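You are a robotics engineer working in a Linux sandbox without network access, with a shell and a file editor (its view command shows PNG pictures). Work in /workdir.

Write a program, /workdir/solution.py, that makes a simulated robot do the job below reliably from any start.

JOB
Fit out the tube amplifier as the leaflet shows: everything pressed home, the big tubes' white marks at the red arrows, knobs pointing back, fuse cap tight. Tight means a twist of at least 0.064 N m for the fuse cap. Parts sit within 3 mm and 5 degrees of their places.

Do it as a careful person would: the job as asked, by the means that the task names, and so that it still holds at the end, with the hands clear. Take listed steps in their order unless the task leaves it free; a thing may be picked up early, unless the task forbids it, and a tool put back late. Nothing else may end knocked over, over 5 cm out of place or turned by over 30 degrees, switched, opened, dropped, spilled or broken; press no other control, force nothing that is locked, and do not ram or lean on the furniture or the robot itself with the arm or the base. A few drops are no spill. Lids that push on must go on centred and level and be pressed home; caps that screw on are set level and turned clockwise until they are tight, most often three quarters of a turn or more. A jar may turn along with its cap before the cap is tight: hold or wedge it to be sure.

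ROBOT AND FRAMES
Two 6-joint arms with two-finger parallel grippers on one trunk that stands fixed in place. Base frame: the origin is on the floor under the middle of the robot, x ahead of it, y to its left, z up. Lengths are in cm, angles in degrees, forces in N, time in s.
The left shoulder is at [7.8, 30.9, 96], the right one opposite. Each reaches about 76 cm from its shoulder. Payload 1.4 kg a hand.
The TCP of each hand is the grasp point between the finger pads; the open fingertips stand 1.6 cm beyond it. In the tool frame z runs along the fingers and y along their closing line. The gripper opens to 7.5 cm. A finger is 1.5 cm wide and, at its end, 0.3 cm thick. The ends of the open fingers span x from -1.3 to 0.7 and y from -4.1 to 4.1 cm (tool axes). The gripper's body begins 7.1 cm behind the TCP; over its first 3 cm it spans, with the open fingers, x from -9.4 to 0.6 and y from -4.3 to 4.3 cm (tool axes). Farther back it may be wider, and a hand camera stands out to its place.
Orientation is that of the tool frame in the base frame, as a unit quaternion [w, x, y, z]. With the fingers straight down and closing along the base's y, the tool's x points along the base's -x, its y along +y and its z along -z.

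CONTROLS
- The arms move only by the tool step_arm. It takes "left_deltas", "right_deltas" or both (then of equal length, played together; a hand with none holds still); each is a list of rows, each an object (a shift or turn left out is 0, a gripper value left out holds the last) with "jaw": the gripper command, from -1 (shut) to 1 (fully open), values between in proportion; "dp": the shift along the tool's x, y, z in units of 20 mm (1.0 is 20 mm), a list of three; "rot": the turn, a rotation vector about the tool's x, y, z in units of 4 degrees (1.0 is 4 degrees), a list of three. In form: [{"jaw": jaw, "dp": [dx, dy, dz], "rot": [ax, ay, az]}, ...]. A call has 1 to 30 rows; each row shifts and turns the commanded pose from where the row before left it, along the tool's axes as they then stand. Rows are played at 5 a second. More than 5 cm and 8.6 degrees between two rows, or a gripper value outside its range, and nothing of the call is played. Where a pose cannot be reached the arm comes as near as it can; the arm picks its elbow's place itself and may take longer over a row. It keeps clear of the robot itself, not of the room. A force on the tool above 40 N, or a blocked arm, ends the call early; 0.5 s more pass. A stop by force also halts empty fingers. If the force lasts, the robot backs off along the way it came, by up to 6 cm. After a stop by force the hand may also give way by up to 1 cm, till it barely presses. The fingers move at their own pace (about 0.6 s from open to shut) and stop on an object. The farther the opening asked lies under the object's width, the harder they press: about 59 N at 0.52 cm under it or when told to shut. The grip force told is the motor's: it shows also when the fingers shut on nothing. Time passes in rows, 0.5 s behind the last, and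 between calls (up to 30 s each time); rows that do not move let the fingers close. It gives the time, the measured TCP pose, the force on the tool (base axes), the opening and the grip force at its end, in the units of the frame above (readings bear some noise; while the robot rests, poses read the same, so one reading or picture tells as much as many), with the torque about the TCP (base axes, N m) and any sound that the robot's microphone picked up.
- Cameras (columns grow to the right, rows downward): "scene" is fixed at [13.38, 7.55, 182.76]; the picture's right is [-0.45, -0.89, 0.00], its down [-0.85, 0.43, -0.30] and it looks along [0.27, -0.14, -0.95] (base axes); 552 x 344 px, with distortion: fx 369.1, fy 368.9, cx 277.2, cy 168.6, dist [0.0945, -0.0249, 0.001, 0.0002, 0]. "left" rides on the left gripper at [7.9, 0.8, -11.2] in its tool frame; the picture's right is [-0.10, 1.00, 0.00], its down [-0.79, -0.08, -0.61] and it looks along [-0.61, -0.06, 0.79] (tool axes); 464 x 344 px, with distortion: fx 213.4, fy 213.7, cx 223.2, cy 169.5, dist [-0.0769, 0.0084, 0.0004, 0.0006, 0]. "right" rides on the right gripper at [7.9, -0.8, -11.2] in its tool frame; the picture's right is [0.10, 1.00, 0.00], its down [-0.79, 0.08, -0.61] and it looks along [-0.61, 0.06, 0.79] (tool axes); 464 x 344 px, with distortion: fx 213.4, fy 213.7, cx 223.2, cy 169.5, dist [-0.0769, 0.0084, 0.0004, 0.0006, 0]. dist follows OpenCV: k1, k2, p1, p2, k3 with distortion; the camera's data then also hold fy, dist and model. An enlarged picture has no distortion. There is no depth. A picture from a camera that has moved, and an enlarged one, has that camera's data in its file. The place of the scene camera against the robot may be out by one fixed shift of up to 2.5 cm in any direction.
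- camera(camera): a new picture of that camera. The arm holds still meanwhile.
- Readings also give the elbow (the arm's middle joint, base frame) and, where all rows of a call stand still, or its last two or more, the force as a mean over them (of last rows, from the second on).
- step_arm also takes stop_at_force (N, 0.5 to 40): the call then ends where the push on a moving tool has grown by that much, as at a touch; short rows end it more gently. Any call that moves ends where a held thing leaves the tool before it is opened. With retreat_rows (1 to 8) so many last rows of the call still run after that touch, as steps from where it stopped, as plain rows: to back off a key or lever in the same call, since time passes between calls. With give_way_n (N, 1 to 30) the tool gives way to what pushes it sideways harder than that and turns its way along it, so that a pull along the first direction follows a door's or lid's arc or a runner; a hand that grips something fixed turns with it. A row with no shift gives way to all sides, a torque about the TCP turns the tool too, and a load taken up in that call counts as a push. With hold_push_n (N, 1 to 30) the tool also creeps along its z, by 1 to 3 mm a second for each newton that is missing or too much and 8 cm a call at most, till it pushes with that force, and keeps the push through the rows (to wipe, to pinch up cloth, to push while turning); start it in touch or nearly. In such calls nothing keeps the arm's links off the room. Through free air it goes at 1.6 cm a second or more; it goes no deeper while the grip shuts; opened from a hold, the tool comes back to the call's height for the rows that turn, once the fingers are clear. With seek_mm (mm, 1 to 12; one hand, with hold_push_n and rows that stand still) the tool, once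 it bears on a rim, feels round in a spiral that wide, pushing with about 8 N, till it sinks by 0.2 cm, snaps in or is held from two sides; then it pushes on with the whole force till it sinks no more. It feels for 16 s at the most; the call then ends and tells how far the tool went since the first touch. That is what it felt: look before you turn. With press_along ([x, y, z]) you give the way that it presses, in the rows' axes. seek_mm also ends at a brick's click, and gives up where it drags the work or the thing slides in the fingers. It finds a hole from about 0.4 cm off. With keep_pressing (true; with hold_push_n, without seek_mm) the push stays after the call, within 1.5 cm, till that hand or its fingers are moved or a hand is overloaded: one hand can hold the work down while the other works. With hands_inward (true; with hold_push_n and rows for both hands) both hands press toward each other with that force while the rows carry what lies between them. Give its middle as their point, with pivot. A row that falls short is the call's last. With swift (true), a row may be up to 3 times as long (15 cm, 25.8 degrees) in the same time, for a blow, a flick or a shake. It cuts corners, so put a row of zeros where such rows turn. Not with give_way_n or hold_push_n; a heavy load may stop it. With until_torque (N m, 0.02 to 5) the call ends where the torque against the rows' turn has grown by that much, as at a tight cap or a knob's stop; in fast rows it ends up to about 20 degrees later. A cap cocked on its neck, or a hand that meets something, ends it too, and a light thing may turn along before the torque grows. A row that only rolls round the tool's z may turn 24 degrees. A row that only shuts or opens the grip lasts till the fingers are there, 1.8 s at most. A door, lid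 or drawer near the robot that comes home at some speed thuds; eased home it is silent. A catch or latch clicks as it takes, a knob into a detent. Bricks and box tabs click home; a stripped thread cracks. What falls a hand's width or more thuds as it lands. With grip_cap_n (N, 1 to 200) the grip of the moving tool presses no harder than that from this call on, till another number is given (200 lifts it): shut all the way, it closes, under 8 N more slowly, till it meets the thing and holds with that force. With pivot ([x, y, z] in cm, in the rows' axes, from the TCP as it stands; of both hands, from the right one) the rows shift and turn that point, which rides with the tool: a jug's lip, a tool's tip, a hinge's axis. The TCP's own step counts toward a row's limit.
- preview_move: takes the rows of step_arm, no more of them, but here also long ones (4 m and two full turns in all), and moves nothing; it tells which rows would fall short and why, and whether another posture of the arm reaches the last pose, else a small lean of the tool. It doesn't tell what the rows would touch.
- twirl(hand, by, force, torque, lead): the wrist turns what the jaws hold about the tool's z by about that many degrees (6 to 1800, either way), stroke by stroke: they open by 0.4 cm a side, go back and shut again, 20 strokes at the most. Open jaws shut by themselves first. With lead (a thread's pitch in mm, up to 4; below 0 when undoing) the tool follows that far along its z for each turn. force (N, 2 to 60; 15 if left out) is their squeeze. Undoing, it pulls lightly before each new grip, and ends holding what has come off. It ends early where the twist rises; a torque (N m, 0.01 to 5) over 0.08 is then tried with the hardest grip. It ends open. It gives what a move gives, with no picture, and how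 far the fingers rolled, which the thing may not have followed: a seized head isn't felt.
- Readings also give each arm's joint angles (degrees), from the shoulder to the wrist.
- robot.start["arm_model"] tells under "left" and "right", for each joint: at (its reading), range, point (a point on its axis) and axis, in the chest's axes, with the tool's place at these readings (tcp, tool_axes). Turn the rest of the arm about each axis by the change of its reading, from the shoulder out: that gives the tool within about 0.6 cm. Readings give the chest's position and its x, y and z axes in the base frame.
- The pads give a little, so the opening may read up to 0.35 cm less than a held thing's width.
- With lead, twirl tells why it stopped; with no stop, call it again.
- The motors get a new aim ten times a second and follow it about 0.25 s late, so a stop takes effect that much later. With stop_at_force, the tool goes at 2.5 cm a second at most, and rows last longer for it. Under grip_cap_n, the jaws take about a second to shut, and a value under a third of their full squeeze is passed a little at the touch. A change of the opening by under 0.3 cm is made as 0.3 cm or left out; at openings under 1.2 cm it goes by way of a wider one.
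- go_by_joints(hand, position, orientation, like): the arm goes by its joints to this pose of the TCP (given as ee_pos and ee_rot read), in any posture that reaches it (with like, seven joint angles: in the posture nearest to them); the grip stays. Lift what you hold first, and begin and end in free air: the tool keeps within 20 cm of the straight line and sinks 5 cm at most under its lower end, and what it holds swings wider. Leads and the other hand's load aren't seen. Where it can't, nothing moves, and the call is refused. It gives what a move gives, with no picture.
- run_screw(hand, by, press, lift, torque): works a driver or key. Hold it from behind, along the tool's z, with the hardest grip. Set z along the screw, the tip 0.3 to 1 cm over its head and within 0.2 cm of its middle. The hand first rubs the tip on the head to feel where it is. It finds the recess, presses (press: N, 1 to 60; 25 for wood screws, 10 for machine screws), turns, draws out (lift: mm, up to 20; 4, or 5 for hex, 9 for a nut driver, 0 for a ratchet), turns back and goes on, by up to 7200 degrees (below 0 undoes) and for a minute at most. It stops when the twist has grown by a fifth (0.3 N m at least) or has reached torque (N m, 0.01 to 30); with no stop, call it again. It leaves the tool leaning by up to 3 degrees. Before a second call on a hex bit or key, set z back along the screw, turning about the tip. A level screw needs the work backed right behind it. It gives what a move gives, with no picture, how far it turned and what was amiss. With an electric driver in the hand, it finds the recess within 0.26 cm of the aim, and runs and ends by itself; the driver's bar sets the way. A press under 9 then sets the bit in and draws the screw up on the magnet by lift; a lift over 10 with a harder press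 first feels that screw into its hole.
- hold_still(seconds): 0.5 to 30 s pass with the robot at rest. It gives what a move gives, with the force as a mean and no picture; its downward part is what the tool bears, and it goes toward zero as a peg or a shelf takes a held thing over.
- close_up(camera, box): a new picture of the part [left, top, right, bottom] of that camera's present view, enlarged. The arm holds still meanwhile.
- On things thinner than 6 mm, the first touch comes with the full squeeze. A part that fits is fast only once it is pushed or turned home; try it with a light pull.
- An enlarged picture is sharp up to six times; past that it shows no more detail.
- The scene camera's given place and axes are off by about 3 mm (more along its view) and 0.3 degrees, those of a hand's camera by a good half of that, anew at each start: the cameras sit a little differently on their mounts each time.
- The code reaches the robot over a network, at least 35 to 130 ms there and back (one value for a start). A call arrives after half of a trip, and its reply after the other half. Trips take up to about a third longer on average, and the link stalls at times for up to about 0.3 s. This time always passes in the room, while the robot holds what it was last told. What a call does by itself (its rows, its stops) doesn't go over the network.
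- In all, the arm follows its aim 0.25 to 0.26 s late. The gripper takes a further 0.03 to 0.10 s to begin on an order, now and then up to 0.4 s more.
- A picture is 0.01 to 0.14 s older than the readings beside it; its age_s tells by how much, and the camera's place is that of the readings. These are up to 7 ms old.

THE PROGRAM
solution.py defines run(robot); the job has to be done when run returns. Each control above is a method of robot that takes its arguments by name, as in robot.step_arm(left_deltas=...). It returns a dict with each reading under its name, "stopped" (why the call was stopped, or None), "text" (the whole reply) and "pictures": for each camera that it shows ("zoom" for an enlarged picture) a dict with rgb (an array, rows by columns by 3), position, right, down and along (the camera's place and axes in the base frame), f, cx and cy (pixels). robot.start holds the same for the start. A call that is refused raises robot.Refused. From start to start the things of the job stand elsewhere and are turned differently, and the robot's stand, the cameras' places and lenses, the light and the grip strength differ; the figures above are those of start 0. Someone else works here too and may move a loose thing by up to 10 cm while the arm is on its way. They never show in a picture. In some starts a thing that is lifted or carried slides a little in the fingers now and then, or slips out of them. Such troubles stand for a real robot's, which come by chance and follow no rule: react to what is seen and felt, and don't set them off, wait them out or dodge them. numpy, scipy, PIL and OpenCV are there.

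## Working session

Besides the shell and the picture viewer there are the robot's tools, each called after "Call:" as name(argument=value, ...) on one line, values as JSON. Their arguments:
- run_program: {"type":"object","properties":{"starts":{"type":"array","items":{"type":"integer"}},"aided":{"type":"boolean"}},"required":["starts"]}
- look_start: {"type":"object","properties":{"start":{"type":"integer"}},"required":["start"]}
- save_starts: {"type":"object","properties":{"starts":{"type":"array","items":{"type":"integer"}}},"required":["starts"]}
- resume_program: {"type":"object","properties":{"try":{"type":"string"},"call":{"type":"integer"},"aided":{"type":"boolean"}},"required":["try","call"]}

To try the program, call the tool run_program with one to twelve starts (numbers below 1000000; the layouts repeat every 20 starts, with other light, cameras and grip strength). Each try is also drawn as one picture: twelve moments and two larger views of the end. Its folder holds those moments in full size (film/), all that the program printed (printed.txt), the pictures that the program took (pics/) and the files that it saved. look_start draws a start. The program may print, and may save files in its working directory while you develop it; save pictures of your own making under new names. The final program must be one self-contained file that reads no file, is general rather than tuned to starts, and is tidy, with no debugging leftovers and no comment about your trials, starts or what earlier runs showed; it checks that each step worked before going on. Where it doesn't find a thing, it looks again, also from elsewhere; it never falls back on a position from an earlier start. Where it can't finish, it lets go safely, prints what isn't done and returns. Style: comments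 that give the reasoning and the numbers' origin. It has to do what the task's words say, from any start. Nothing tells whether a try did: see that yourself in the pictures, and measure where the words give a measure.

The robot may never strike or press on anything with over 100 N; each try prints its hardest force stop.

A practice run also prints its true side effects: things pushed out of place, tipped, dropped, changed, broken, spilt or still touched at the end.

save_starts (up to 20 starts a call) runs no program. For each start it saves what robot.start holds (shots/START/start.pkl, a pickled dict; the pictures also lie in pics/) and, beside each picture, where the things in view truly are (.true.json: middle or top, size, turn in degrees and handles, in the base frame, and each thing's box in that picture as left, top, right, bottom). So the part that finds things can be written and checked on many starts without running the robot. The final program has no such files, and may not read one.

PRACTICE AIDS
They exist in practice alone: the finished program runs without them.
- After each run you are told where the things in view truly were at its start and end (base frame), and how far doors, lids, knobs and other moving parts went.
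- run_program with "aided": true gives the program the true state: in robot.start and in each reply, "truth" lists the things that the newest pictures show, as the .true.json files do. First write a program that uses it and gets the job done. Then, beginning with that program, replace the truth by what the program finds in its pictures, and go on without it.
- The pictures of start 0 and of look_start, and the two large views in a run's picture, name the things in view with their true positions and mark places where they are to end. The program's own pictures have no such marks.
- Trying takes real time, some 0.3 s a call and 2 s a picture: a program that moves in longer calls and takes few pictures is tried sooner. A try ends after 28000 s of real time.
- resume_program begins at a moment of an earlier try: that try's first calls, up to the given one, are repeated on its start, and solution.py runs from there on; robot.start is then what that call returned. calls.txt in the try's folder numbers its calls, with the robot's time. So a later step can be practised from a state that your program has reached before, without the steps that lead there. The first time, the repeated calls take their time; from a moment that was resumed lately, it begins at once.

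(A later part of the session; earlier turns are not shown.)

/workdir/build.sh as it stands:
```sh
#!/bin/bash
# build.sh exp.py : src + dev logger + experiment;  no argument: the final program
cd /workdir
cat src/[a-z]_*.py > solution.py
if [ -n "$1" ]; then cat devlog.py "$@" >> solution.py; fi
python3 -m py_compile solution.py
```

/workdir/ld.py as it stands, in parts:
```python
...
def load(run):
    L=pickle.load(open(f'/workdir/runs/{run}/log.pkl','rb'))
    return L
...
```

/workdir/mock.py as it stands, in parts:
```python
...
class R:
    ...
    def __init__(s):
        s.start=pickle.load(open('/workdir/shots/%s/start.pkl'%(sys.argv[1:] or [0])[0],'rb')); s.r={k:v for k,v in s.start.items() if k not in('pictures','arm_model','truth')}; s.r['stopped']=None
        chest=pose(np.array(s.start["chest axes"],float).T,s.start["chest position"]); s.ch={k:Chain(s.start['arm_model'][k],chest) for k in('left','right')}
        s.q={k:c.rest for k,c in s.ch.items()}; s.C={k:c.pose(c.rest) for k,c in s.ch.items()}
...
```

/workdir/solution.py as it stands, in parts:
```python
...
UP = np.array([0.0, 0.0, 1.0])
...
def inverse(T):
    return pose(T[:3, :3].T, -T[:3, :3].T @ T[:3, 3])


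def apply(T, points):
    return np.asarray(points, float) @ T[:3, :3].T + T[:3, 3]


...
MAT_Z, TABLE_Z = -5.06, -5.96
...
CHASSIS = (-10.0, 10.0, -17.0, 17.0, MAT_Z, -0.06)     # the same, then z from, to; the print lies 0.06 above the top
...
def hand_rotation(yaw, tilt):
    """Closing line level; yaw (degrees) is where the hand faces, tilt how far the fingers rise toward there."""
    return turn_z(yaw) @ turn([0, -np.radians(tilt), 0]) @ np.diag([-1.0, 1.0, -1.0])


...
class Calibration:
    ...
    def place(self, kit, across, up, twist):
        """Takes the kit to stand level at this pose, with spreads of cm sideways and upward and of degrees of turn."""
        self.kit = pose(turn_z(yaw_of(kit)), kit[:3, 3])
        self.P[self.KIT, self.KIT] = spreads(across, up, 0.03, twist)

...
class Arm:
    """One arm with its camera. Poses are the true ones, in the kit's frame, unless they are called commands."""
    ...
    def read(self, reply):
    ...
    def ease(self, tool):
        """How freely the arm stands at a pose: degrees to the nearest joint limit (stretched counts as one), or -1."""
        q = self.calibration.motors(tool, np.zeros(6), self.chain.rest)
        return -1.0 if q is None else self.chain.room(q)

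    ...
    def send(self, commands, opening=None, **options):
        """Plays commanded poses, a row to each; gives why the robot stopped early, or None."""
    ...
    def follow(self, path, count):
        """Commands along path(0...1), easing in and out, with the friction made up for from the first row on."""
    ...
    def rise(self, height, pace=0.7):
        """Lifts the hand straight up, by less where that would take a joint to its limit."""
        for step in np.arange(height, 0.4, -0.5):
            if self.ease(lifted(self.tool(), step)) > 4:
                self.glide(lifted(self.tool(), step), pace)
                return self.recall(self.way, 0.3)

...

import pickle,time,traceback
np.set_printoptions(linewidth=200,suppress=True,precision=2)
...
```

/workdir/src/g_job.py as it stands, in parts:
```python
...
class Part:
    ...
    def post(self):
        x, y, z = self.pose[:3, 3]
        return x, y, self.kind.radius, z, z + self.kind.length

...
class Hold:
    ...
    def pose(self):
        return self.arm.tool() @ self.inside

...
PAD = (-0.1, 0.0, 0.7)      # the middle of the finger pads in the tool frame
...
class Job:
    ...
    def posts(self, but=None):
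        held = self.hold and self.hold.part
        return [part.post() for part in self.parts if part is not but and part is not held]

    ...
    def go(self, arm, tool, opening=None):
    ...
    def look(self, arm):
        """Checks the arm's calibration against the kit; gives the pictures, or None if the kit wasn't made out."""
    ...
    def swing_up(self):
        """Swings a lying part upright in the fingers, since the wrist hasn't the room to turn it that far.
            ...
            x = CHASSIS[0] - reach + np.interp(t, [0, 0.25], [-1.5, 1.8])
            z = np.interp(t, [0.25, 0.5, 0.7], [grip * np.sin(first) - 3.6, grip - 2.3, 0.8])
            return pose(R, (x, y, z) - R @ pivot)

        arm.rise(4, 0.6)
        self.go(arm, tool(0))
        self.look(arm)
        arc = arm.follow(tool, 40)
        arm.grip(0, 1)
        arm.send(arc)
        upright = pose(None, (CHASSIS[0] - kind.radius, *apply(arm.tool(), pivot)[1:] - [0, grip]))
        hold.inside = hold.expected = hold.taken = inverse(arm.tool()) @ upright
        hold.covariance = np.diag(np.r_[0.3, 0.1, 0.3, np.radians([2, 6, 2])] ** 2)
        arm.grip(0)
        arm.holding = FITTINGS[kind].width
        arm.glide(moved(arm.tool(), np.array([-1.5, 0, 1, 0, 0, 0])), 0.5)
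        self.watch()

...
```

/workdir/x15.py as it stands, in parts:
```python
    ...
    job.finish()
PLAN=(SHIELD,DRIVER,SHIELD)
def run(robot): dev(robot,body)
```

```bash
cd /workdir; sed -n '/def swing_up/,/def rescue/p' /tmp/src_shieldok/g_job.py; ls runs | tail -8; for d in runs/051_start*; do echo == $d; grep -E "TOPPLED|  sw |swung|RESCUED|picked" $d/trace.txt | cut -c1-150 | head -14; done; for d in runs/052_start*; do echo == $d; grep -E "TOPPLED|  sw |swung|RESCUED|picked" $d/trace.txt | cut -c1-150 | head -34; done
```

```text
    def swing_up(self):
        """Swings a lying part upright in the fingers, since the wrist hasn't the room to turn it that far.

        Under a light grip its foot is leant on the chassis's front, and the hand goes over it in an arc until the
        part lies flat on that wall. Aiming 1.5 cm too far makes the soft arm push with about 3 N.
        """
        hold, arm, kind = self.hold, self.hold.arm, self.hold.part.kind
        grip = apply(inverse(hold.inside), PAD)[2]
        pivot, first = apply(hold.inside, grip * UP), np.arcsin(-hold.inside[2, 2])

        def tool(t):
            slope = np.interp(t, [0.15, 0.65], [first, np.pi / 2])
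            R = hand_rotation(0, np.interp(t, [0.4, 0.65, 1], [0, 15, hold.tilt]))
            reach = grip * np.cos(slope) + kind.radius * np.sin(slope) ** 2
            x = CHASSIS[0] - reach + np.interp(t, [0, 0.15, 0.65], [-1.5, 0.4, 1.5])
            return pose(R, (x, 5 * arm.outward, min(grip * np.sin(slope) - 3.3, 0.8)) - R @ pivot)

        self.go(arm, tool(0))
        self.look(arm)
        arm.grip(0, 2)
        arm.send(arm.follow(tool, 40))
        upright = pose(None, (CHASSIS[0] - kind.radius, *apply(arm.tool(), pivot)[1:] - [0, grip]))
        hold.inside = hold.expected = hold.taken = inverse(arm.tool()) @ upright
        hold.covariance = np.diag(np.r_[0.3, 0.1, 0.3, np.radians([2, 6, 2])] ** 2)
        arm.grip(0)
        arm.holding = arm.opening
        arm.glide(moved(arm.tool(), np.array([-1.5, 0, 1, 0, 0, 0])), 0.5)

    def rescue(self):
050_start64
050_start65
051_start64
051_start65
052_start66
052_start67
053_start68
053_start69
== runs/051_start64
  63.7 TOPPLED shield dir 155 1 [((-6.0, -21.1, -2.0), -90.0, 0), ((-9.8, -24.9, -3.7), -116.0, 90), ((-6.0, -32.3, -2.0), -90.0, 0)]
 107.7 picked 2.38 c [ -9.87 -24.87   0.17] top-yaw 154 tilt 90 err [ 0.03  0.03 -0.07] tyaw -115.0 tilt 90
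 114.5   sw [-14.02  -5.19   0.75] F [0.1 0.3 0.3] 2.38 err [ 0.12 -0.05  0.11] tyaw -67.0 tilt 40
 116.7   sw [-14.32  -5.07   0.13] F [ 1.   0.7 -0.3] 2.48 err [-0.08  0.06 -0.01] tyaw -67.0 tilt 40
 119.8   sw [-12.98  -5.06   0.32] F [-4.9 -2.   0.2] 2.48 err [-0.18  0.17 -0.03] tyaw -66.0 tilt 38
 121.6   sw [-12.47  -5.12   0.81] F [-0.6  1.3 -0.1] 2.48 err [0.12 0.11 0.06] tyaw -63.0 tilt 30
 123.4   sw [-11.05  -5.12   1.09] F [0.2 1.9 1.1] 2.48 err [0.7  0.13 0.29] tyaw -60.0 tilt 3
 125.4   sw [-11.31  -5.09   0.82] F [0.1 1.9 0.5] 2.48 err [0.86 0.26 0.55] tyaw -60.0 tilt 5
 128.2   sw [-11.41  -5.27   0.44] F [-0.9  0.7 -0.8] 2.44 err [1.07 0.08 0.61] tyaw -59.0 tilt 7
 129.2   sw [-11.42  -5.29   0.41] F [-0.4  2.1 -0.5] 2.38 err [0.3  0.05 0.29] tyaw -59.0 tilt 7
 131.0   sw [-12.78  -5.28   1.38] F [ 0.9  0.3 -0.8] 2.38 err [0.05 0.26 0.26] tyaw -59.0 tilt 7
 131.0 swung 2.38 c [-12.65  -5.24  -0.1 ] top-yaw 152 tilt 0 err [0.05 0.26 0.26] tyaw -59.0 tilt 7
 146.6 RESCUED [((-6.0, -21.1, -2.0), -90.0, 0), ((-6.0, -26.8, -2.0), -60.0, 0), ((-6.0, -32.3, -2.0), -90.0, 0)]
 180.5 TOPPLED driver tube dir 172 1 [((-23.4, -23.6, -4.9), 71.0, 90), ((1.5, -26.7, -1.8), -90.0, 0), ((1.5, -31.9, -1.8), -90.0, 0)]
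== runs/051_start65
  65.6 TOPPLED shield dir 167 1 [((-6.0, -21.1, -2.0), -90.0, 0), ((-10.1, -25.7, -3.7), -104.0, 90), ((-6.0, -32.3, -2.0), -90.0, 0)]
 109.1 picked 2.42 c [-10.08 -25.57   0.45] top-yaw 166 tilt 90 err [-0.08  0.13  0.01] tyaw -104.0 tilt 90
 116.0   sw [-13.96  -4.98   0.63] F [-0.1  0.3  1.3] 2.42 err [0.07 0.03 0.11] tyaw -79.0 tilt 41
 118.2   sw [-14.23  -5.05   0.27] F [-1.5 -0.4  0.3] 2.52 err [-0.11  0.05  0.05] tyaw -79.0 tilt 40
 121.3   sw [-12.9   -5.11   0.35] F [-4.2 -0.5 -0.4] 2.52 err [-0.03  0.1   0.03] tyaw -78.0 tilt 38
 123.1   sw [-12.43  -5.11   0.9 ] F [2.9 3.3 0.4] 2.52 err [0.13 0.1  0.18] tyaw -77.0 tilt 30
 124.9   sw [-10.97  -5.24   1.21] F [-0.3  1.7  2.3] 2.5 err [0.83 0.08 0.53] tyaw -81.0 tilt 5
 126.7   sw [-11.22  -5.25   0.81] F [-0.2  0.7  0.5] 2.47 err [1.1  0.06 0.74] tyaw -85.0 tilt 8
 129.5   sw [-11.4   -5.28   0.49] F [-1.   0.3 -0.5] 2.47 err [1.13 0.03 0.96] tyaw -87.0 tilt 10
 130.6   sw [-11.41  -5.3    0.44] F [-0.7  0.8 -0.9] 2.39 err [0.41 0.11 0.65] tyaw -87.0 tilt 10
 132.4   sw [-12.61  -5.31   1.51] F [ 2.1 -0.4 -0.3] 2.39 err [0.32 0.3  0.62] tyaw -87.0 tilt 10
 132.4 swung 2.39 c [-12.48  -5.3    0.06] top-yaw -151 tilt 1 err [0.32 0.3  0.62] tyaw -87.0 tilt 10
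 148.2 RESCUED [((-6.0, -21.1, -2.0), -90.0, 0), ((-6.1, -26.6, -2.0), -87.0, 0), ((-6.0, -32.3, -2.0), -90.0, 0)]
 183.8 TOPPLED driver tube dir 178 1 [((-27.1, -32.5, -4.9), -112.0, 91), ((1.5, -26.7, -1.8), -90.0, 0), ((1.5, -31.9, -1.8), -90.0, 0)]
== runs/052_start66
  99.8 TOPPLED output tube dir 165 1 [((-12.5, 22.5, 0.3), -140.0, 0), ((-18.7, 6.1, -3.7), -113.0, 99)]
 140.9 picked 2.85 c [-18.99   6.33   0.17] top-yaw 162 tilt 99 err [-0.19  0.03  0.03] yaw -172.8 tilt 100
 146.2   sw [-16.8    4.93   0.27] F [-1.1  0.5 -0.1] 2.85 err [-0.21 -0.15  0.26] yaw -22.5 tilt 50
 148.3   sw [-16.97   5.07   0.06] F [-1.1  0.2 -0.8] 2.92 err [-0.28 -0.1   0.35] yaw -23.8 tilt 50
 152.2   sw [-14.13   5.23   0.36] F [-3.7  1.7 -0.3] 2.92 err [-0.05 -0.04  0.42] yaw -28.5 tilt 34
 153.8   sw [-13.39   5.13   1.65] F [-3.4  1.3 -0.1] 2.92 err [-0.01 -0.04  0.42] yaw -31.1 tilt 19
 155.5   sw [-12.48   5.05   3.22] F [-3.3  1.1 -1.1] 2.92 err [ 0.   -0.13  0.5 ] yaw -32.8 tilt 4
 157.6   sw [-12.06   5.38   0.98] F [-1.9  0.9 -0.2] 2.92 err [0.21 0.1  0.5 ] yaw -32.9 tilt 5
 159.7   sw [-12.09   5.41   0.79] F [-1.  -1.   0.7] 2.92 err [0.23 0.22 0.46] yaw -32.9 tilt 5
 162.4   sw [-12.03   5.39   0.58] F [-3.1 -0.8  3.7] 2.92 err [0.31 0.2  0.39] yaw -35.4 tilt 5
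 163.4   sw [-12.02   5.38   0.57] F [-1.9  0.1  1.8] 2.85 err [-0.14  0.2   0.13] yaw 148.0 tilt 5
 165.1   sw [-13.63   5.45   1.41] F [ 0.6  0.3 -0.8] 2.85 err [-0.35 -0.03  0.17] yaw 147.2 tilt 5
 165.1 swung 2.85 c [-13.25   5.37   1.11] top-yaw 4 tilt 0 err [-0.35 -0.03  0.17] yaw 147.2 tilt 5
 196.2 RESCUED [((-12.5, 22.5, 0.3), -140.0, 0), ((-12.5, 29.9, 0.3), -76.0, 0)]
 239.9 TOPPLED driver tube dir -179 1 [((-12.1, -4.4, -2.3), -89.0, 0), ((1.5, -26.7, -1.8), -90.0, 0), ((1.5, -31.9, -1.8), -90.0, 0)]
 307.6 TOPPLED rectifier tube dir -165 1 [((-18.4, 2.4, -3.8), -75.0, 102)]
 349.4 picked 2.89 c [-18.75   2.61   0.06] top-yaw -162 tilt 102 err [-0.15 -0.09  0.12] yaw -173.2 tilt 102
 354.4   sw [-16.41   4.66   0.33] F [0.4 0.1 0.1] 2.89 err [-0.12 -0.01  0.22] yaw -9.8 tilt 52
 356.5   sw [-16.64   4.89  -0.01] F [ 1.4 -0.1 -0.5] 2.96 err [-0.16  0.13  0.17] yaw -10.6 tilt 52
 360.4   sw [-14.08   4.98   0.37] F [-3.9  0.5 -0.1] 2.92 err [0.14 0.21 0.3 ] yaw -9.9 tilt 42
 361.6   sw [-13.49   4.94   1.72] F [-1.3 -0.3  0.4] 2.92 err [0.34 0.17 0.45] yaw -10.6 tilt 31
 362.8   sw [-12.41   4.83   3.16] F [-0.9  0.4  0.2] 2.92 err [0.73 0.15 0.61] yaw -11.1 tilt 9
 364.4   sw [-11.78   5.09   1.14] F [ 1.1 -1.4 -0.5] 2.92 err [1.12 0.22 0.85] yaw -12.7 tilt 5
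 365.9   sw [-11.81   5.11   0.84] F [-0.4 -1.4  0.4] 2.92 err [1.18 0.24 0.9 ] yaw -13.5 tilt 5
 368.7   sw [-11.82   5.12   0.78] F [-0.5 -0.2  0.5] 2.92 err [1.25 0.24 0.97] yaw -14.1 tilt 5
 369.6   sw [-11.82   5.13   0.77] F [-0.6 -0.2  0.3] 2.85 err [-0.15  0.25  0.12] yaw 169.0 tilt 5
 371.4   sw [-13.42   5.23   1.62] F [ 1.2 -0.5 -0.9] 2.85 err [-0.26  0.05  0.17] yaw 168.9 tilt 5
 371.4 swung 2.85 c [-13.26   5.35   0.01] top-yaw 21 tilt 0 err [-0.26  0.05  0.17] yaw 168.9 tilt 5
 396.9 RESCUED [((-4.9, 30.1, -0.8), -59.0, 0)]
 432.9 TOPPLED shield dir 163 1 [((-6.0, -21.1, -2.0), -90.0, 0), ((-10.2, -25.7, -3.7), -108.0, 90), ((-6.0, -32.3, -2.0), -90.0, 0)]
 475.1 picked 2.44 c [-10.08 -25.5    0.36] top-yaw 162 tilt 90 err [-0.08  0.3  -0.08] tyaw -108.0 tilt 90
 482.3   sw [-14.23  -4.56   2.42] F [-0.8  1.   6.8] 2.37 err [ 0.06  0.18 -0.21] tyaw -88.0 tilt 58
 484.4   sw [-14.89  -4.71   0.9 ] F [-0.5 -0.5  1.4] 2.44 err [-0.04  0.4  -0.23] tyaw -89.0 tilt 78
 487.8   sw [-14.53  -6.56  -1.63] F [-9.1 -1.7  0.5] 2.44 err [ 0.23  0.42 -0.26] tyaw -88.0 tilt 88
== runs/052_start67
  65.8 TOPPLED output tube dir -163 1 [((-12.5, 22.5, 0.3), -140.0, 0), ((-18.0, 0.6, -3.7), -63.0, 100)]
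 108.3 picked 2.86 c [-18.28   0.42   0.38] top-yaw -151 tilt 99 err [-0.28 -0.18  0.24] yaw -178.9 tilt 100
 113.3   sw [-16.7    4.4    0.59] F [-1.  -0.1  0.3] 2.86 err [-0.05  0.01  0.25] yaw -8.2 tilt 50
 115.5   sw [-16.73   4.58   0.42] F [-1.   0.5  0.2] 2.93 err [-0.08  0.09  0.29] yaw -8.5 tilt 50
 119.5   sw [-14.18   4.91   0.43] F [-2.5  0.3  0.3] 2.93 err [0.14 0.22 0.37] yaw -7.5 tilt 41
 120.7   sw [-13.52   4.87   1.79] F [-2.6  0.3  0. ] 2.93 err [0.11 0.17 0.33] yaw -8.9 tilt 27
 121.9   sw [-12.6    4.77   3.35] F [-4.1  1.2  0. ] 2.93 err [0.23 0.17 0.39] yaw -9.6 tilt 11
 123.5   sw [-11.75   5.12   1.06] F [-0.2 -0.7  1.2] 2.93 err [0.38 0.22 0.52] yaw -10.2 tilt 5
 125.0   sw [-11.8    5.11   0.91] F [0.2 0.4 2.6] 2.93 err [0.39 0.21 0.51] yaw -9.2 tilt 5
 127.8   sw [-11.79   5.08   0.77] F [-1.  -1.   0.9] 2.93 err [0.44 0.28 0.49] yaw -10.3 tilt 5
 128.8   sw [-11.79   5.13   0.76] F [-1.5 -0.3  1.6] 2.86 err [-0.15  0.33  0.3 ] yaw 169.9 tilt 4
 130.6   sw [-13.27   5.07   1.82] F [ 1.  -0.6 -0.4] 2.86 err [-0.33  0.06  0.36] yaw 169.9 tilt 5
 130.6 swung 2.86 c [-13.13   5.16   1.5 ] top-yaw 121 tilt 1 err [-0.33  0.06  0.36] yaw 169.9 tilt 5
 160.3 RESCUED [((-12.5, 22.5, 0.3), -140.0, 0), ((-12.5, 30.0, 0.3), -88.0, 0)]
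 198.9 TOPPLED driver tube dir 177 1 [((1.5, -21.5, -1.8), -90.0, 0), ((-12.1, -4.3, -2.3), -92.0, 0), ((1.5, -31.9, -1.8), -90.0, 0)]
 273.3 TOPPLED rectifier tube dir -165 1 [((-18.6, 2.2, -3.8), -74.0, 102)]
 318.1 picked 2.92 c [-18.96   2.14   0.2 ] top-yaw -160 tilt 102 err [-0.26 -0.36  0.16] yaw -173.1 tilt 102
 322.7   sw [-16.59   5.03   0.26] F [-0.8  0.5  0.8] 2.92 err [-0.21 -0.24  0.24] yaw -9.6 tilt 52
 324.9   sw [-16.69   5.22   0.16] F [-0.4  0.2 -0.2] 2.97 err [-0.22 -0.16  0.34] yaw -10.2 tilt 52
 328.6   sw [-14.05   5.04   0.44] F [ 0.2 -1.1 -0.6] 2.97 err [ 0.17 -0.14  0.56] yaw -14.3 tilt 38
 329.8   sw [-13.16   4.88   1.99] F [-2.3  0.5 -0.7] 2.93 err [ 0.59 -0.1   0.74] yaw -10.2 tilt 20
 330.9   sw [-12.5    4.97   3.4 ] F [-3.2  2.1 -0.8] 2.93 err [ 0.85 -0.1   0.85] yaw -10.1 tilt 9
 332.5   sw [-11.64   5.21   1.2 ] F [ 1.1 -0.3  1.2] 2.93 err [ 1.45 -0.07  1.17] yaw -11.5 tilt 5
 334.3   sw [-11.65   5.25   1.12] F [ 0.8 -0.9  2. ] 2.93 err [ 1.54 -0.03  1.25] yaw -11.7 tilt 5
 337.1   sw [-11.63   5.24   1.04] F [-0.9 -1.7  2.4] 2.93 err [ 1.62 -0.05  1.31] yaw -11.5 tilt 5
 338.1   sw [-11.65   5.25   1.03] F [-0.7 -0.3  2. ] 2.84 err [-0.17 -0.03  0.33] yaw 169.0 tilt 5
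 339.9   sw [-13.19   5.24   1.92] F [ 1.7 -0.6 -0.4] 2.84 err [-0.22 -0.25  0.43] yaw 169.0 tilt 5
 339.9 swung 2.84 c [-13.22   5.05   0.27] top-yaw 56 tilt 0 err [-0.22 -0.25  0.43] yaw 169.0 tilt 5
 393.4 RESCUED [((-4.9, 29.9, -0.8), -59.0, 0)]
 426.6 TOPPLED shield dir 167 1 [((-6.0, -21.1, -2.0), -90.0, 0), ((-10.1, -25.8, -3.7), -104.0, 90), ((-6.0, -32.3, -2.0), -90.0, 0)]
 469.7 picked 2.45 c [ -9.93 -25.64   0.48] top-yaw 166 tilt 91 err [-0.03  0.16  0.04] tyaw -104.0 tilt 90
 477.1   sw [-14.15  -5.03   2.58] F [-1.8 -0.5  9.9] 2.43 err [ 0.09  0.13 -0.22] tyaw -82.0 tilt 53
 479.3   sw [-15.03  -5.28   0.63] F [-1.1  0.7  1. ] 2.47 err [ 0.26  0.25 -0.18] tyaw -90.0 tilt 79
 482.7   sw [-14.27  -5.73  -1.57] F [-8.1 -1.1  3. ] 2.47 err [ 0.55  0.32 -0.18] tyaw -88.0 tilt 82
```

```bash
cd /workdir; python3 - <<'EOF'
p='src/g_job.py'
s=open(p).read()
a=s.index('    def swing_up(self):')
b=s.index('        arm.grip(0, 1)\n        arm.send(arc)')
new='''    def swing_up(self):
        """Swings a lying part upright in the fingers, since the wrist hasn't the room to turn it that far.

        Under a light grip its foot is leant on the chassis's front. The hand goes up and over it, and then down and
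        on until the part lies flat on that wall. Aiming 1.8 cm too far makes the soft arm push with about 3 N.
        """
        hold, arm, kind = self.hold, self.hold.arm, self.hold.part.kind
        grip = apply(inverse(hold.inside), PAD)[2]
        pivot, slope = apply(hold.inside, grip * UP), np.arcsin(-hold.inside[2, 2])
        in_front = [post[1] for post in self.posts() if post[0] < CHASSIS[0]]
        y = max(arm.outward * np.array([5, 0, 10, -5]), key=lambda y: np.abs(in_front - y).min(initial=7))
        touch, flat = CHASSIS[0] - grip * np.cos(slope) - kind.radius * np.sin(slope) ** 2, CHASSIS[0] - kind.radius
        level, low = grip * np.sin(slope) - 3.6, max(grip + MAT_Z, 0)      # any higher, it would tip over the edge
        # Where the grip's middle is to be, as x and z, and the hand's tilt.
        stations = np.array([(touch - 1.5, level, 0), (min(touch + 1.8, flat), level, 0), (flat - 0.2, grip - 2.3, 8),
                             (flat + 0.4, low, 15), (flat + 1.8, low, 20), (flat + 1.8, low, hold.tilt)])

        def tool(t):
            x, z, tilt = (np.interp(t, [0, 0.25, 0.5, 0.7, 0.82, 1], column) for column in stations.T)
            return pose(hand_rotation(0, tilt), (x, y, z)) @ pose(None, -pivot)

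        arm.rise(4, 0.6)
        self.go(arm, tool(0))
        self.look(arm)
        arc = arm.follow(tool, 45)
'''
s=s[:a]+new+s[b:]
s=s.replace("upright = pose(None, (CHASSIS[0] - kind.radius, *apply(arm.tool(), pivot)[1:] - [0, grip]))","upright = pose(None, (flat, *apply(arm.tool(), pivot)[1:] - [0, grip]))")
open(p,'w').write(s)
EOF
./build.sh x15.py
cat > t57.py <<'EOF'
import pickle,glob,sys,numpy as np
src=open('solution.py').read(); exec(src[:src.index('import pickle,time,traceback')])
class R: pass
for d in sorted(glob.glob('shots/*'))[:20]:
    r=R(); r.start=pickle.load(open(d+'/start.pkl','rb')); out=[]
    for side in('left','right'):
        arm=Arm(r,side); arm.calibration.place(pose(None,(58,0,80.46)),1,1,1)
        for (x,z,t) in((-15,0,0),(-11.7,0,0),(-11.8,3.5,0),(-11.8,3.5,8),(-11.8,3.5,14),(-11,0,15),(-9.5,0,20),(-9.5,0,50)):
            out.append(arm.ease(pose(hand_rotation(0,t),(x,5*arm.outward,z))@pose(None,(0,0,-.7))))
    print(d,np.round(out).astype(int))
EOF
OMP_NUM_THREADS=1 python3 t57.py
```

```text
shots/0 [25 16  8 25 35 42 48 60 25 16  8 25 35 42 48 60]
shots/1 [25 16  8 25 35 42 48 60 25 16  8 25 35 42 48 60]
shots/10 [25 16  8 25 35 42 48 60 25 16  8 25 35 42 48 60]
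shots/101 [25 16  8 25 35 42 48 60 25 16  8 25 35 42 48 60]
shots/102 [25 16  8 25 35 42 48 60 25 15  8 25 35 42 48 60]
shots/103 [25 16  8 25 35 42 48 60 25 16  8 25 35 42 48 60]
shots/104 [25 16  8 25 35 42 48 60 25 15  8 25 35 42 48 60]
shots/105 [25 16  8 25 35 42 48 60 25 16  8 25 35 42 48 60]
shots/106 [25 16  8 25 35 42 48 60 25 15  8 25 35 42 48 60]
shots/107 [25 16  8 25 35 42 48 60 25 16  8 25 35 42 48 60]
shots/108 [25 16  8 25 35 42 48 60 25 16  8 25 35 42 48 60]
shots/109 [25 16  8 25 35 42 48 60 25 16  8 25 35 42 48 60]
shots/11 [25 16  8 25 35 42 48 60 25 16  8 25 35 42 48 60]
shots/110 [25 16  8 25 35 42 48 60 25 16  8 25 35 42 48 60]
shots/111 [25 16  8 25 35 42 48 60 25 16  8 25 35 42 48 60]
shots/112 [25 16  8 25 35 42 48 60 25 16  8 25 35 42 48 60]
shots/113 [25 16  8 25 35 42 48 60 25 15  8 25 35 42 48 60]
shots/114 [25 16  8 25 35 42 48 60 25 16  8 25 35 42 48 60]
shots/115 [25 16  8 25 35 42 48 60 25 16  8 25 35 42 48 60]
shots/116 [25 16  8 25 35 42 48 60 25 15  8 25 35 42 48 60]
```

```bash
cd /workdir; sed -i 's/PLAN=(SHIELD,DRIVER,SHIELD)/PLAN=(SHIELD,RECTIFIER,DRIVER,OUTPUT)/' x15.py; ./build.sh x15.py
```

```text
(no output)
```

Call:
run_program(starts=[68,69], aided=true)

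```text
start 68: the program ran to its end; ended at 852 s after 908 calls; force stops 0; side effects: none; picture: runs/054_start68/film.png
truly, at the start (base frame, cm): rectifier tube middle [53.0, 30.0, 79.6], turned -55.0 degrees; output tube middle [45.5, 22.5, 80.7], turned -140.0 degrees; output tube middle [45.5, 30.0, 80.7], turned -70.0 degrees; driver tube middle [59.5, -21.5, 78.6], turned -90.0 degrees; driver tube middle [59.5, -26.7, 78.6], turned -90.0 degrees; driver tube middle [59.5, -31.9, 78.6], turned -90.0 degrees; tube shield middle [52.0, -21.1, 78.4], turned -90.0 degrees; tube shield middle [52.0, -26.7, 78.4], turned -90.0 degrees; tube shield middle [52.0, -32.3, 78.4], turned -90.0 degrees; fuse cap middle [60.0, 24.0, 76.6], turned -90.0 degrees; pointer knob middle [43.7, -12.8, 76.4], turned -65.0 degrees; pointer knob middle [43.7, -18.6, 76.4], turned -130.0 degrees; pointer knob middle [43.7, -24.4, 76.4], turned -25.0 degrees; pointer knob middle [43.7, -30.2, 76.4], turned -105.0 degrees
truly, at the end (base frame, cm): cartridge fuse middle [53.5, 21.5, 77.0], turned -90.0 degrees; rectifier tube middle [53.1, 30.0, 79.6], turned -103.0 degrees; output tube middle [45.5, 22.5, 80.7], turned -140.0 degrees; output tube middle [45.6, 29.9, 80.7], turned -109.0 degrees; driver tube middle [43.5, -4.7, 78.1], turned -66.0 degrees; driver tube middle [59.5, -26.7, 78.6], turned -90.0 degrees; driver tube middle [59.5, -31.9, 78.6], turned -90.0 degrees; tube shield middle [52.0, -21.1, 78.4], turned -90.0 degrees; tube shield middle [51.9, -26.5, 78.4], turned -112.0 degrees; tube shield middle [52.0, -32.3, 78.4], turned -90.0 degrees; fuse cap middle [60.0, 24.0, 76.6], turned -90.0 degrees; pointer knob middle [43.7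, -12.8, 76.4], turned -65.0 degrees; pointer knob middle [43.7, -18.6, 76.4], turned -130.0 degrees; pointer knob middle [43.7, -24.4, 76.4], turned -25.0 degrees; pointer knob middle [43.7, -30.2, 76.4], turned -105.0 degrees

start 69: the program ran to its end; ended at 1051 s after 1034 calls; force stops 1, the hardest at 40 N; side effects: ta driver on the floor; picture: runs/054_start69/film.png
truly, at the start (base frame, cm): rectifier tube middle [53.0, 30.0, 79.6], turned -55.0 degrees; output tube middle [45.5, 22.5, 80.7], turned -140.0 degrees; output tube middle [45.5, 30.0, 80.7], turned -70.0 degrees; driver tube middle [59.5, -21.5, 78.6], turned -90.0 degrees; driver tube middle [59.5, -26.7, 78.6], turned -90.0 degrees; driver tube middle [59.5, -31.9, 78.6], turned -90.0 degrees; tube shield middle [52.0, -21.1, 78.4], turned -90.0 degrees; tube shield middle [52.0, -26.7, 78.4], turned -90.0 degrees; tube shield middle [52.0, -32.3, 78.4], turned -90.0 degrees; fuse cap middle [60.0, 24.0, 76.6], turned -90.0 degrees; pointer knob middle [43.7, -12.8, 76.4], turned -65.0 degrees; pointer knob middle [43.7, -18.6, 76.4], turned -130.0 degrees; pointer knob middle [43.7, -24.4, 76.4], turned -25.0 degrees; pointer knob middle [43.7, -30.2, 76.4], turned -105.0 degrees
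truly, at the end (base frame, cm): rectifier tube middle [53.1, 30.0, 79.6], turned -59.0 degrees; output tube middle [45.5, 22.5, 80.7], turned -140.0 degrees; output tube middle [45.6, 29.9, 80.7], turned -65.0 degrees; driver tube middle [59.5, -21.5, 78.6], turned -90.0 degrees; driver tube middle [59.5, -31.9, 78.6], turned -90.0 degrees; tube shield middle [52.0, -21.1, 78.4], turned -90.0 degrees; tube shield middle [44.0, -28.0, 76.7], turned -94.0 degrees; tube shield middle [52.0, -32.3, 78.4], turned -90.0 degrees; fuse cap middle [60.0, 24.0, 76.6], turned -90.0 degrees; pointer knob middle [43.7, -12.8, 76.4], turned -65.0 degrees; pointer knob middle [43.7, -18.6, 76.4], turned -130.0 degrees; pointer knob middle [43.7, -24.4, 76.4], turned -25.0 degrees; pointer knob middle [43.7, -30.2, 76.4], turned -105.0 degrees
```

```bash
cd /workdir; for s in 68 69; do echo == $s; grep -v -E "inspect|survey|look True|choose|taken| fallen|aim|land" runs/054_start$s/trace.txt | cut -c1-170 | head -70; done
```

```text
== 68
  68.2 TOPPLED shield dir -165 1 [((-6.0, -21.1, -2.0), -90.0, 0), ((-10.2, -27.8, -3.7), -74.0, 90), ((-6.0, -32.3, -2.0), -90.0, 0)]
 165.9 picked 2.44 c [-10.16 -27.71  -3.67] top-yaw -165 tilt 90 err [ 0.04 -0.01 -0.01] tyaw -75.0 tilt 90
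 168.3   sw [-11.38 -28.07   1.27] F [-0.7  0.6  0.1] 2.44 err [ 0.   -0.01  0.01] tyaw -74.0 tilt 91
 175.4   sw [-14.19  -5.27   0.45] F [-2.6 -0.8 -0.7] 2.44 err [-0.    0.    0.09] tyaw -102.0 tilt 40
 177.6   sw [-14.1   -5.16   0.17] F [ 0.9  0.6 -0.2] 2.52 err [-0.11  0.01  0.01] tyaw -102.0 tilt 40
 188.0   sw [-10.65  -5.01   1.62] F [-3.5 -0.2  5.6] 2.32 err [ 1.97 -0.12  2.5 ] tyaw -107.0 tilt 2
 189.0   sw [-10.66  -5.04   1.6 ] F [-3.7 -1.2  2.9] 2.23 err [ 0.01 -0.06  1.85] tyaw -107.0 tilt 2
 190.8   sw [-11.93  -4.92   2.75] F [ 1.8  0.7 -1. ] 2.23 err [-0.16  0.06  1.9 ] tyaw -107.0 tilt 3
 190.8 watch sh 0.93/126 [None, 0.93] SLID [6.5, 0.3] - [-12.38  -4.78  -3.85] y0.0 t2.8 err [-0.    0.08  0.01] tyaw -107.0 tilt 3 | raw [ 0.  0. -0.  0.  0.  0.]
 190.8 swung 2.23 c [-12.4   -4.92  -0.85] top-yaw -100 tilt 3 err [-0.    0.08  0.01] tyaw -107.0 tilt 3
 198.4 watch sh 0.89/120  SLID [0.4] - [ -6.05 -26.2   -2.26] y-0.3 t0.5 err [ 0.07  0.08 -0.  ] tyaw -108.0 tilt 1 | raw [ 0.01  0.01 -0.01  0.04  0.1   0.  ]
 207.1 RESCUED [((-6.0, -21.1, -2.0), -90.0, 0), ((-6.1, -26.5, -2.0), -112.0, 0), ((-6.0, -32.3, -2.0), -90.0, 0)]
 207.1 GATHERED []
 245.8 TOPPLED rectifier tube dir 165 1 [((-18.7, 3.9, -3.8), -89.0, 102)]
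 345.9 picked 2.87 c [-18.91   3.82  -3.68] top-yaw 173 tilt 102 err [-0.31 -0.28  0.08] yaw 171.4 tilt 102
 348.4   sw [-20.68   4.16   0.15] F [ 0.  -0.3 -1. ] 2.87 err [-0.36 -0.23  0.13] yaw 172.2 tilt 102
 354.1   sw [-16.48   5.21   0.17] F [-1.4 -0.4 -1.1] 2.87 err [-0.25 -0.27  0.48] yaw 22.5 tilt 52
 356.4   sw [-16.71   5.47  -0.24] F [-0.7  0.2 -1.2] 2.94 err [-0.3  -0.08  0.46] yaw 21.9 tilt 52
 366.8   sw [-11.62   5.06   0.9 ] F [-1.2 -0.5  2. ] 2.93 err [1.58 0.07 1.15] yaw 36.7 tilt 5
 367.8   sw [-11.61   5.05   0.89] F [-0.4 -0.3  3.3] 2.85 err [-0.04  0.07  0.26] yaw -145.0 tilt 5
 369.6   sw [-12.67   4.69   1.86] F [ 1.9 -1.5 -1.1] 2.85 err [-0.27 -0.1   0.33] yaw -145.4 tilt 4
 369.6 watch sh 0.94/320  SLID [69.8, 3.6] M [-12.69   4.7   -4.01] y145.2 t3.2 err [-0.07  0.01  0.05] yaw 0.2 tilt 4 | raw [-0.    0.    0.    0.    0.    0.03]
 369.6 swung 2.85 c [-12.47   4.71  -0.01] top-yaw 3 tilt 3 err [-0.07  0.01  0.05] yaw 0.2 tilt 4
 378.2 watch sh 0.94/310  SLID [0.6] M [-5.12 29.51 -1.17] y166.4 t0.3 err [-0.12 -0.07  0.09] yaw 0.4 tilt 1 | raw [ 0.01  0.01 -0.02 -0.02  0.15  0.01]
 385.0 watch sh 0.93/277  SLID [0.8] M [-5.06 29.91 -3.39] y166.4 t0.5 err [-0.13  0.03  0.07] yaw 0.4 tilt 1 | raw [ 0.02  0.   -0.03 -0.1   0.16 -0.13]
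 397.3 RESCUED [((-4.9, 30.0, -0.8), -103.0, 0)]
 397.3 GATHERED []
 444.1 TOPPLED driver tube dir -168 0.8 [((-15.5, -4.5, -4.0), -81.0, 91), ((1.5, -26.7, -1.8), -90.0, 0), ((1.5, -31.9, -1.8), -90.0, 0)]
 541.3 picked 1.9 c [-15.78  -4.5   -3.77] top-yaw -171 tilt 89 err [-0.38  0.3   0.19] tyaw -82.0 tilt 90
 543.7   sw [-15.99  -4.64   1.08] F [-0.6 -0.6 -2.1] 1.9 err [-0.39  0.2   0.17] tyaw -82.0 tilt 90
 548.9   sw [-13.46  -4.93  -0.61] F [-3.1 -2.7  0.3] 1.89 err [-0.2   0.28  0.33] tyaw -82.0 tilt 40
 551.3   sw [-13.37  -4.99  -0.67] F [-2.1 -0.3  0.4] 1.96 err [-0.2   0.21  0.37] tyaw -82.0 tilt 40
 561.7   sw [-11.42  -5.19  -0.21] F [-2.8  0.5  0.1] 1.98 err [0.24 0.01 0.36] tyaw -78.0 tilt 23
 562.7   sw [-11.42  -5.2   -0.21] F [-1.8  0.7 -0.9] 1.89 err [0.6  0.1  0.67] tyaw -78.0 tilt 23
 564.5   sw [-12.75  -4.94   0.84] F [ 1.5  0.7 -0.8] 1.89 err [0.37 0.27 0.62] tyaw -78.0 tilt 24
 564.5 TROUBLE watch the driver tube can't be made out in the fingers
 576.2 RECOVER
 608.3 RECOVER
 640.4 RECOVER
 645.6 GATHERED ['driver tube']
 684.0 TOPPLED output tube dir 171 1 [((-12.5, 22.5, 0.3), -140.0, 0), ((-18.9, 4.4, -3.8), -101.0, 99)]
 776.9 RESYNC [ 0.07  0.47 -1.83  1.35  0.35  0.09]
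 790.8 picked 2.86 c [-19.18   4.42  -3.64] top-yaw 171 tilt 99 err [-0.28 -0.08  0.12] yaw -176.9 tilt 99
 793.2   sw [-19.85   4.71   0.27] F [ 0.4  0.8 -1.7] 2.86 err [-0.3  -0.07  0.08] yaw -176.4 tilt 99
 798.9   sw [-16.44   4.91   0.32] F [-1.3 -0.3  0.1] 2.86 err [-0.21 -0.17  0.41] yaw -7.7 tilt 49
 801.3   sw [-16.64   5.04  -0.1 ] F [-1.3  1.1  0.6] 2.93 err [-0.31 -0.15  0.39] yaw -7.7 tilt 49
 812.2   sw [-11.67   5.22   0.27] F [-2.2 -0.9  2.8] 2.93 err [ 0.48  0.13 -0.05] yaw -24.2 tilt 1
 813.2   sw [-11.66   5.21   0.27] F [-3.5 -0.5  3.8] 2.85 err [-0.03  0.11 -0.07] yaw 170.1 tilt 2
 815.0   sw [-13.17   5.1    1.18] F [ 0.8 -0.3 -1.7] 2.85 err [-0.25 -0.19 -0.07] yaw 169.9 tilt 1
 815.0 watch sh 0.87/313 [0.8, 0.81] SLID [81.4, 4.2] M [-12.94   5.25  -4.09] y-170.0 t0.9 err [-0.03 -0.03 -0.03] yaw -0.0 tilt 1 | raw [ 0.01  0.   -0.01  0.07  0.03  
 815.0 swung 2.85 c [-12.93   5.17   1.01] top-yaw -85 tilt 1 err [-0.03 -0.03 -0.03] yaw -0.0 tilt 1
 827.2 watch sh 0.84/302  SLID [0.8] M [-12.82  29.98  -1.31] y161.7 t0.5 err [-0.08 -0.02 -0.05] yaw -0.3 tilt 1 | raw [ 0.02 -0.   -0.01  0.05 -0.09  0.2 ]
 834.3 watch sh 0.89/313  SLID [1.6] M [-12.78  30.    -3.45] y161.8 t0.6 err [-0.14  0.09  0.01] yaw -0.2 tilt 1 | raw [ 0.    0.02  0.    0.21 -0.01  0.42]
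 848.0 RESCUED [((-12.5, 22.5, 0.3), -140.0, 0), ((-12.4, 29.9, 0.3), -109.0, 0)]
 848.0 GATHERED ['driver tube']
 851.9 END calls 908 pics 697 cpu 229
== 69
  68.9 TOPPLED shield dir -163 1 [((-6.0, -21.1, -2.0), -90.0, 0), ((-10.1, -27.7, -3.7), -74.0, 90), ((-6.0, -32.3, -2.0), -90.0, 0)]
 167.8 picked 2.46 c [-10.02 -27.7   -3.69] top-yaw -164 tilt 90 err [ 0.08  0.1  -0.03] tyaw -74.0 tilt 90
 170.2   sw [-11.32 -28.12   1.15] F [ 0.1 -0.1 -1.5] 2.46 err [-0.02  0.08 -0.07] tyaw -74.0 tilt 91
 177.9   sw [-14.39  -5.16   0.4 ] F [-1.6 -0.7  0.2] 2.46 err [0.04 0.04 0.11] tyaw -103.0 tilt 38
 180.2   sw [-14.51  -5.18   0.14] F [-0.3  0.9  0.6] 2.52 err [-0.09  0.    0.04] tyaw -103.0 tilt 38
 191.1   sw [-11.49  -5.19   0.33] F [-2.8 -0.7  2. ] 2.29 err [ 1.98 -0.09  1.09] tyaw -103.0 tilt 17
 192.1   sw [-11.49  -5.21   0.34] F [-2.  -0.3  0.2] 2.2 err [ 0.91 -0.03  0.43] tyaw -103.0 tilt 17
 193.9   sw [-12.77  -5.12   1.46] F [ 0.9  1.1 -0.6] 2.2 err [0.73 0.17 0.46] tyaw -103.0 tilt 17
 193.9 TROUBLE watch the shield can't be made out in the fingers
 207.3 !! 233 stopped in row 11 (right hand): the held thing left the tool; the commanded pose is now the measured one None 
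 210.8 RECOVER
 243.2 TROUBLE pick_up the shield lies where the fingers can't get at it
 243.2 RECOVER
 276.4 TROUBLE pick_up the shield lies where the fingers can't get at it
 276.4 RECOVER
 282.2 GATHERED ['shield']
 318.3 TOPPLED rectifier tube dir 165 1 [((-18.4, 6.1, -3.8), -112.0, 102)]
 428.0 picked 2.87 c [-18.96   6.26  -3.54] top-yaw 161 tilt 102 err [-0.56  0.16  0.22] yaw -166.1 tilt 102
 430.4   sw [-20.77   6.95   0.17] F [ 0.2  0.  -0.9] 2.87 err [-0.65  0.22  0.1 ] yaw -166.4 tilt 102
 436.1   sw [-16.64   4.89   0.34] F [ 0.  -0.8  0.2] 2.87 err [-0.34 -0.24  0.59] yaw -7.4 tilt 52
 439.6   sw [-16.76   5.18  -0.15] F [-2.6  2.8  0.4] 2.96 err [-0.38 -0.05  0.58] yaw -7.6 tilt 52
 450.0   sw [-11.97   5.19   1.02] F [-1.7  0.4  3.4] 2.93 err [1.36 0.03 1.33] yaw -20.0 tilt 1
 451.1   sw [-11.97   5.19   1.02] F [-2.1 -0.4  4.1] 2.84 err [-0.05  0.04  0.4 ] yaw 169.9 tilt 1
 452.9   sw [-13.06   5.     2.03] F [ 1.9 -1.1 -0.2] 2.84 err [-0.22 -0.07  0.42] yaw 169.9 tilt 1
 452.9 watch sh 0.86/280  SLID [81.2, 4.2] M [-12.51   5.09  -3.84] y-169.6 t1.5 err [-0.11  0.06  0.11] yaw 0.4 tilt 1 | raw [ 0.    0.   -0.    0.    0.   -0.04]
 452.9 swung 2.84 c [-12.61   5.06   0.15] top-yaw -167 tilt 1 err [-0.11  0.06  0.11] yaw 0.4 tilt 1
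 460.8 watch sh 0.87/291  SLID [1.1] M [-4.64 29.58 -1.14] y-148.7 t0.5 err [-0.14 -0.09  0.12] yaw 0.3 tilt 1 | raw [ 0.05  0.02 -0.05 -0.04  0.21  0.07]
 467.8 watch sh 0.88/240  SLID [1.1] M [-5.01 29.99 -3.44] y-148.2 t0.3 err [-0.18 -0.1   0.12] yaw -0.2 tilt 1 | raw [ 0.03  0.02 -0.05 -0.08  0.26  0.07]
 480.3 RESCUED [((-4.9, 30.0, -0.8), -59.0, 0)]
 480.3 GATHERED ['shield']
 527.5 TOPPLED driver tube dir 174 0.8 [((1.5, -21.5, -1.8), -90.0, 0), ((-15.3, -3.1, -4.0), -108.0, 90), ((1.5, -31.9, -1.8), -90.0, 0)]
 634.8 picked 1.94 c [-16.    -2.85  -3.59] top-yaw 163 tilt 88 err [-0.6   0.45  0.37] tyaw -108.0 tilt 90
 637.2   sw [-15.43  -3.1    1.01] F [ 0.1 -0.1 -0.5] 1.94 err [-0.64  0.41  0.36] tyaw -108.0 tilt 90
 642.1   sw [-13.08  -4.91  -1.18] F [-3.4 -1.5  1.7] 1.94 err [-0.24  0.11  0.72] tyaw -73.0 tilt 40
 645.1   sw [-13.15  -4.96  -1.16] F [-2.3 -0.6  0.3] 1.97 err [-0.31  0.06  0.75] tyaw -73.0 tilt 39
 656.4   sw [-12.3   -5.32  -0.99] F [-1.9  1.8 -0.1] 1.97 err [-0.37 -0.15  0.51] tyaw -83.0 tilt 79
 657.4   sw [-12.3   -5.32  -1.01] F [-3.2  0.5 -0.5] 1.94 err [ 1.7  -0.11  1.54] tyaw -83.0 tilt 79
 659.4   sw [-13.56  -5.09   0.03] F [ 1.4  0.7 -0.4] 1.94 err [1.44 0.22 1.49] tyaw -84.0 tilt 80
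 659.4 TROUBLE watch the driver tube can't be made out in the fingers
 672.6 RECOVER
 719.2 picked 1.91 c [-15.8   -3.    -3.73] top-yaw 164 tilt 89 err [-0.3   0.6   0.23] tyaw -106.0 tilt 90
 721.7   sw [-16.12  -3.16   1.01] F [-0.4 -0.9  0.1] 1.91 err [-0.32  0.57  0.18] tyaw -106.0 tilt 90
 727.2   sw [-13.51  -5.11  -0.61] F [0.4 0.4 0.6] 1.91 err [-0.18  0.3   0.42] tyaw -84.0 tilt 40
 729.6   sw [-13.65  -5.27  -0.93] F [0.1 0.8 0.4] 1.97 err [-0.22  0.23  0.4 ] tyaw -83.0 tilt 39
 740.8   sw [-12.73  -5.53  -1.16] F [-3.4  0.7 -0.3] 1.97 err [0.06 0.05 0.36] tyaw -83.0 tilt 69
 741.7   sw [-12.72  -5.51  -1.19] F [-3.4  1.  -1. ] 1.91 err [1.71 0.09 0.72] tyaw -83.0 tilt 69
 743.6   sw [-14.16  -5.36  -0.13] F [1.4 0.2 0.1] 1.91 err [1.37 0.34 0.58] tyaw -84.0 tilt 70
 743.6 TROUBLE watch the driver tube can't be made out in the fingers
 756.7 RECOVER
 802.3 picked 1.91 c [-15.99  -3.    -3.75] top-yaw 164 tilt 90 err [-0.09  0.3   0.21] tyaw -106.0 tilt 90
 804.7   sw [-15.3   -3.07   1.07] F [-0.7 -0.4 -1.5] 1.91 err [-0.2   0.32  0.18] tyaw -106.0 tilt 90
 809.6   sw [-13.11  -4.98  -1.17] F [-3.8 -1.3  1.6] 1.91 err [0.01 0.14 0.21] tyaw -81.0 tilt 40
 812.6   sw [-13.18  -5.02  -1.16] F [-2.9 -1.2  0.3] 1.97 err [-0.06  0.09  0.21] tyaw -81.0 tilt 40
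 823.6   sw [-11.79  -5.25  -0.67] F [-2.6  1.3  0.2] 1.97 err [ 0.15 -0.17  0.27] tyaw -86.0 tilt 81
 824.6   sw [-11.79  -5.26  -0.67] F [-1.8  1.3 -0.7] 1.91 err [ 1.7  -0.15  1.28] tyaw -86.0 tilt 81
 826.4   sw [-12.96  -5.     0.47] F [ 0.7  2.1 -1.5] 1.91 err [1.43 0.2  1.33] tyaw -86.0 tilt 82
 826.4 watch sh 0.54/45 [None, 0.56] SLID [5.2, 0.3] - [-13.04  -5.01  -2.92] y0.3 t16.6 err [-0.2   0.03  0.13] tyaw -86.0 tilt 82 | raw [-0.  0.  0.  0. -0. -0.]
 826.4 swung 1.91 c [-13.8   -5.17  -0.33] top-yaw -168 tilt 17 err [-0.2   0.03  0.13] tyaw -86.0 tilt 82
 833.6 TROUBLE watch the driver tube can't be made out in the fingers
 833.6 RECOVER
 837.8 GATHERED ['shield']
 875.9 !! 856 stopped in row 2 (left hand): the force on the tool passed its limit at 40 N (the readings are from after the stop); the commanded pose is now the measured 
 878.8 TOPPLED output tube dir -167 1 [((-12.5, 22.5, 0.3), -140.0, 0), ((-21.4, 13.8, -4.3), 104.0, 91)]
 897.5 !! 880 None thud, thud, thud, thud 
 993.4 picked 2.93 c [-23.54  21.41  -4.29] top-yaw -162 tilt 93 err [ 0.06 -0.09 -0.03] yaw -179.3 tilt 91
 995.8   sw [-24.43  21.2    0.26] F [-0.3  0.9 -1.2] 2.93 err [ 0.08 -0.16 -0.01] yaw 177.3 tilt 91
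1000.8   sw [-15.94   5.13   1.07] F [-2.1  2.   0. ] 2.93 err [ 0.09 -0.28 -0.16] yaw -39.0 tilt 41
1003.2   sw [-15.94   5.24   0.97] F [-1.8  1.3 -1.1] 2.96 err [-0.01 -0.17 -0.16] yaw -39.1 tilt 41
1013.6   sw [-11.34   5.06   0.89] F [-2.3 -0.5  2.9] 2.93 err [0.97 0.14 0.05] yaw -58.7 tilt 1
1014.6   sw [-11.35   5.07   0.88] F [-2.7  0.1  2.3] 2.84 err [-0.05  0.15 -0.16] yaw 126.1 tilt 1
```

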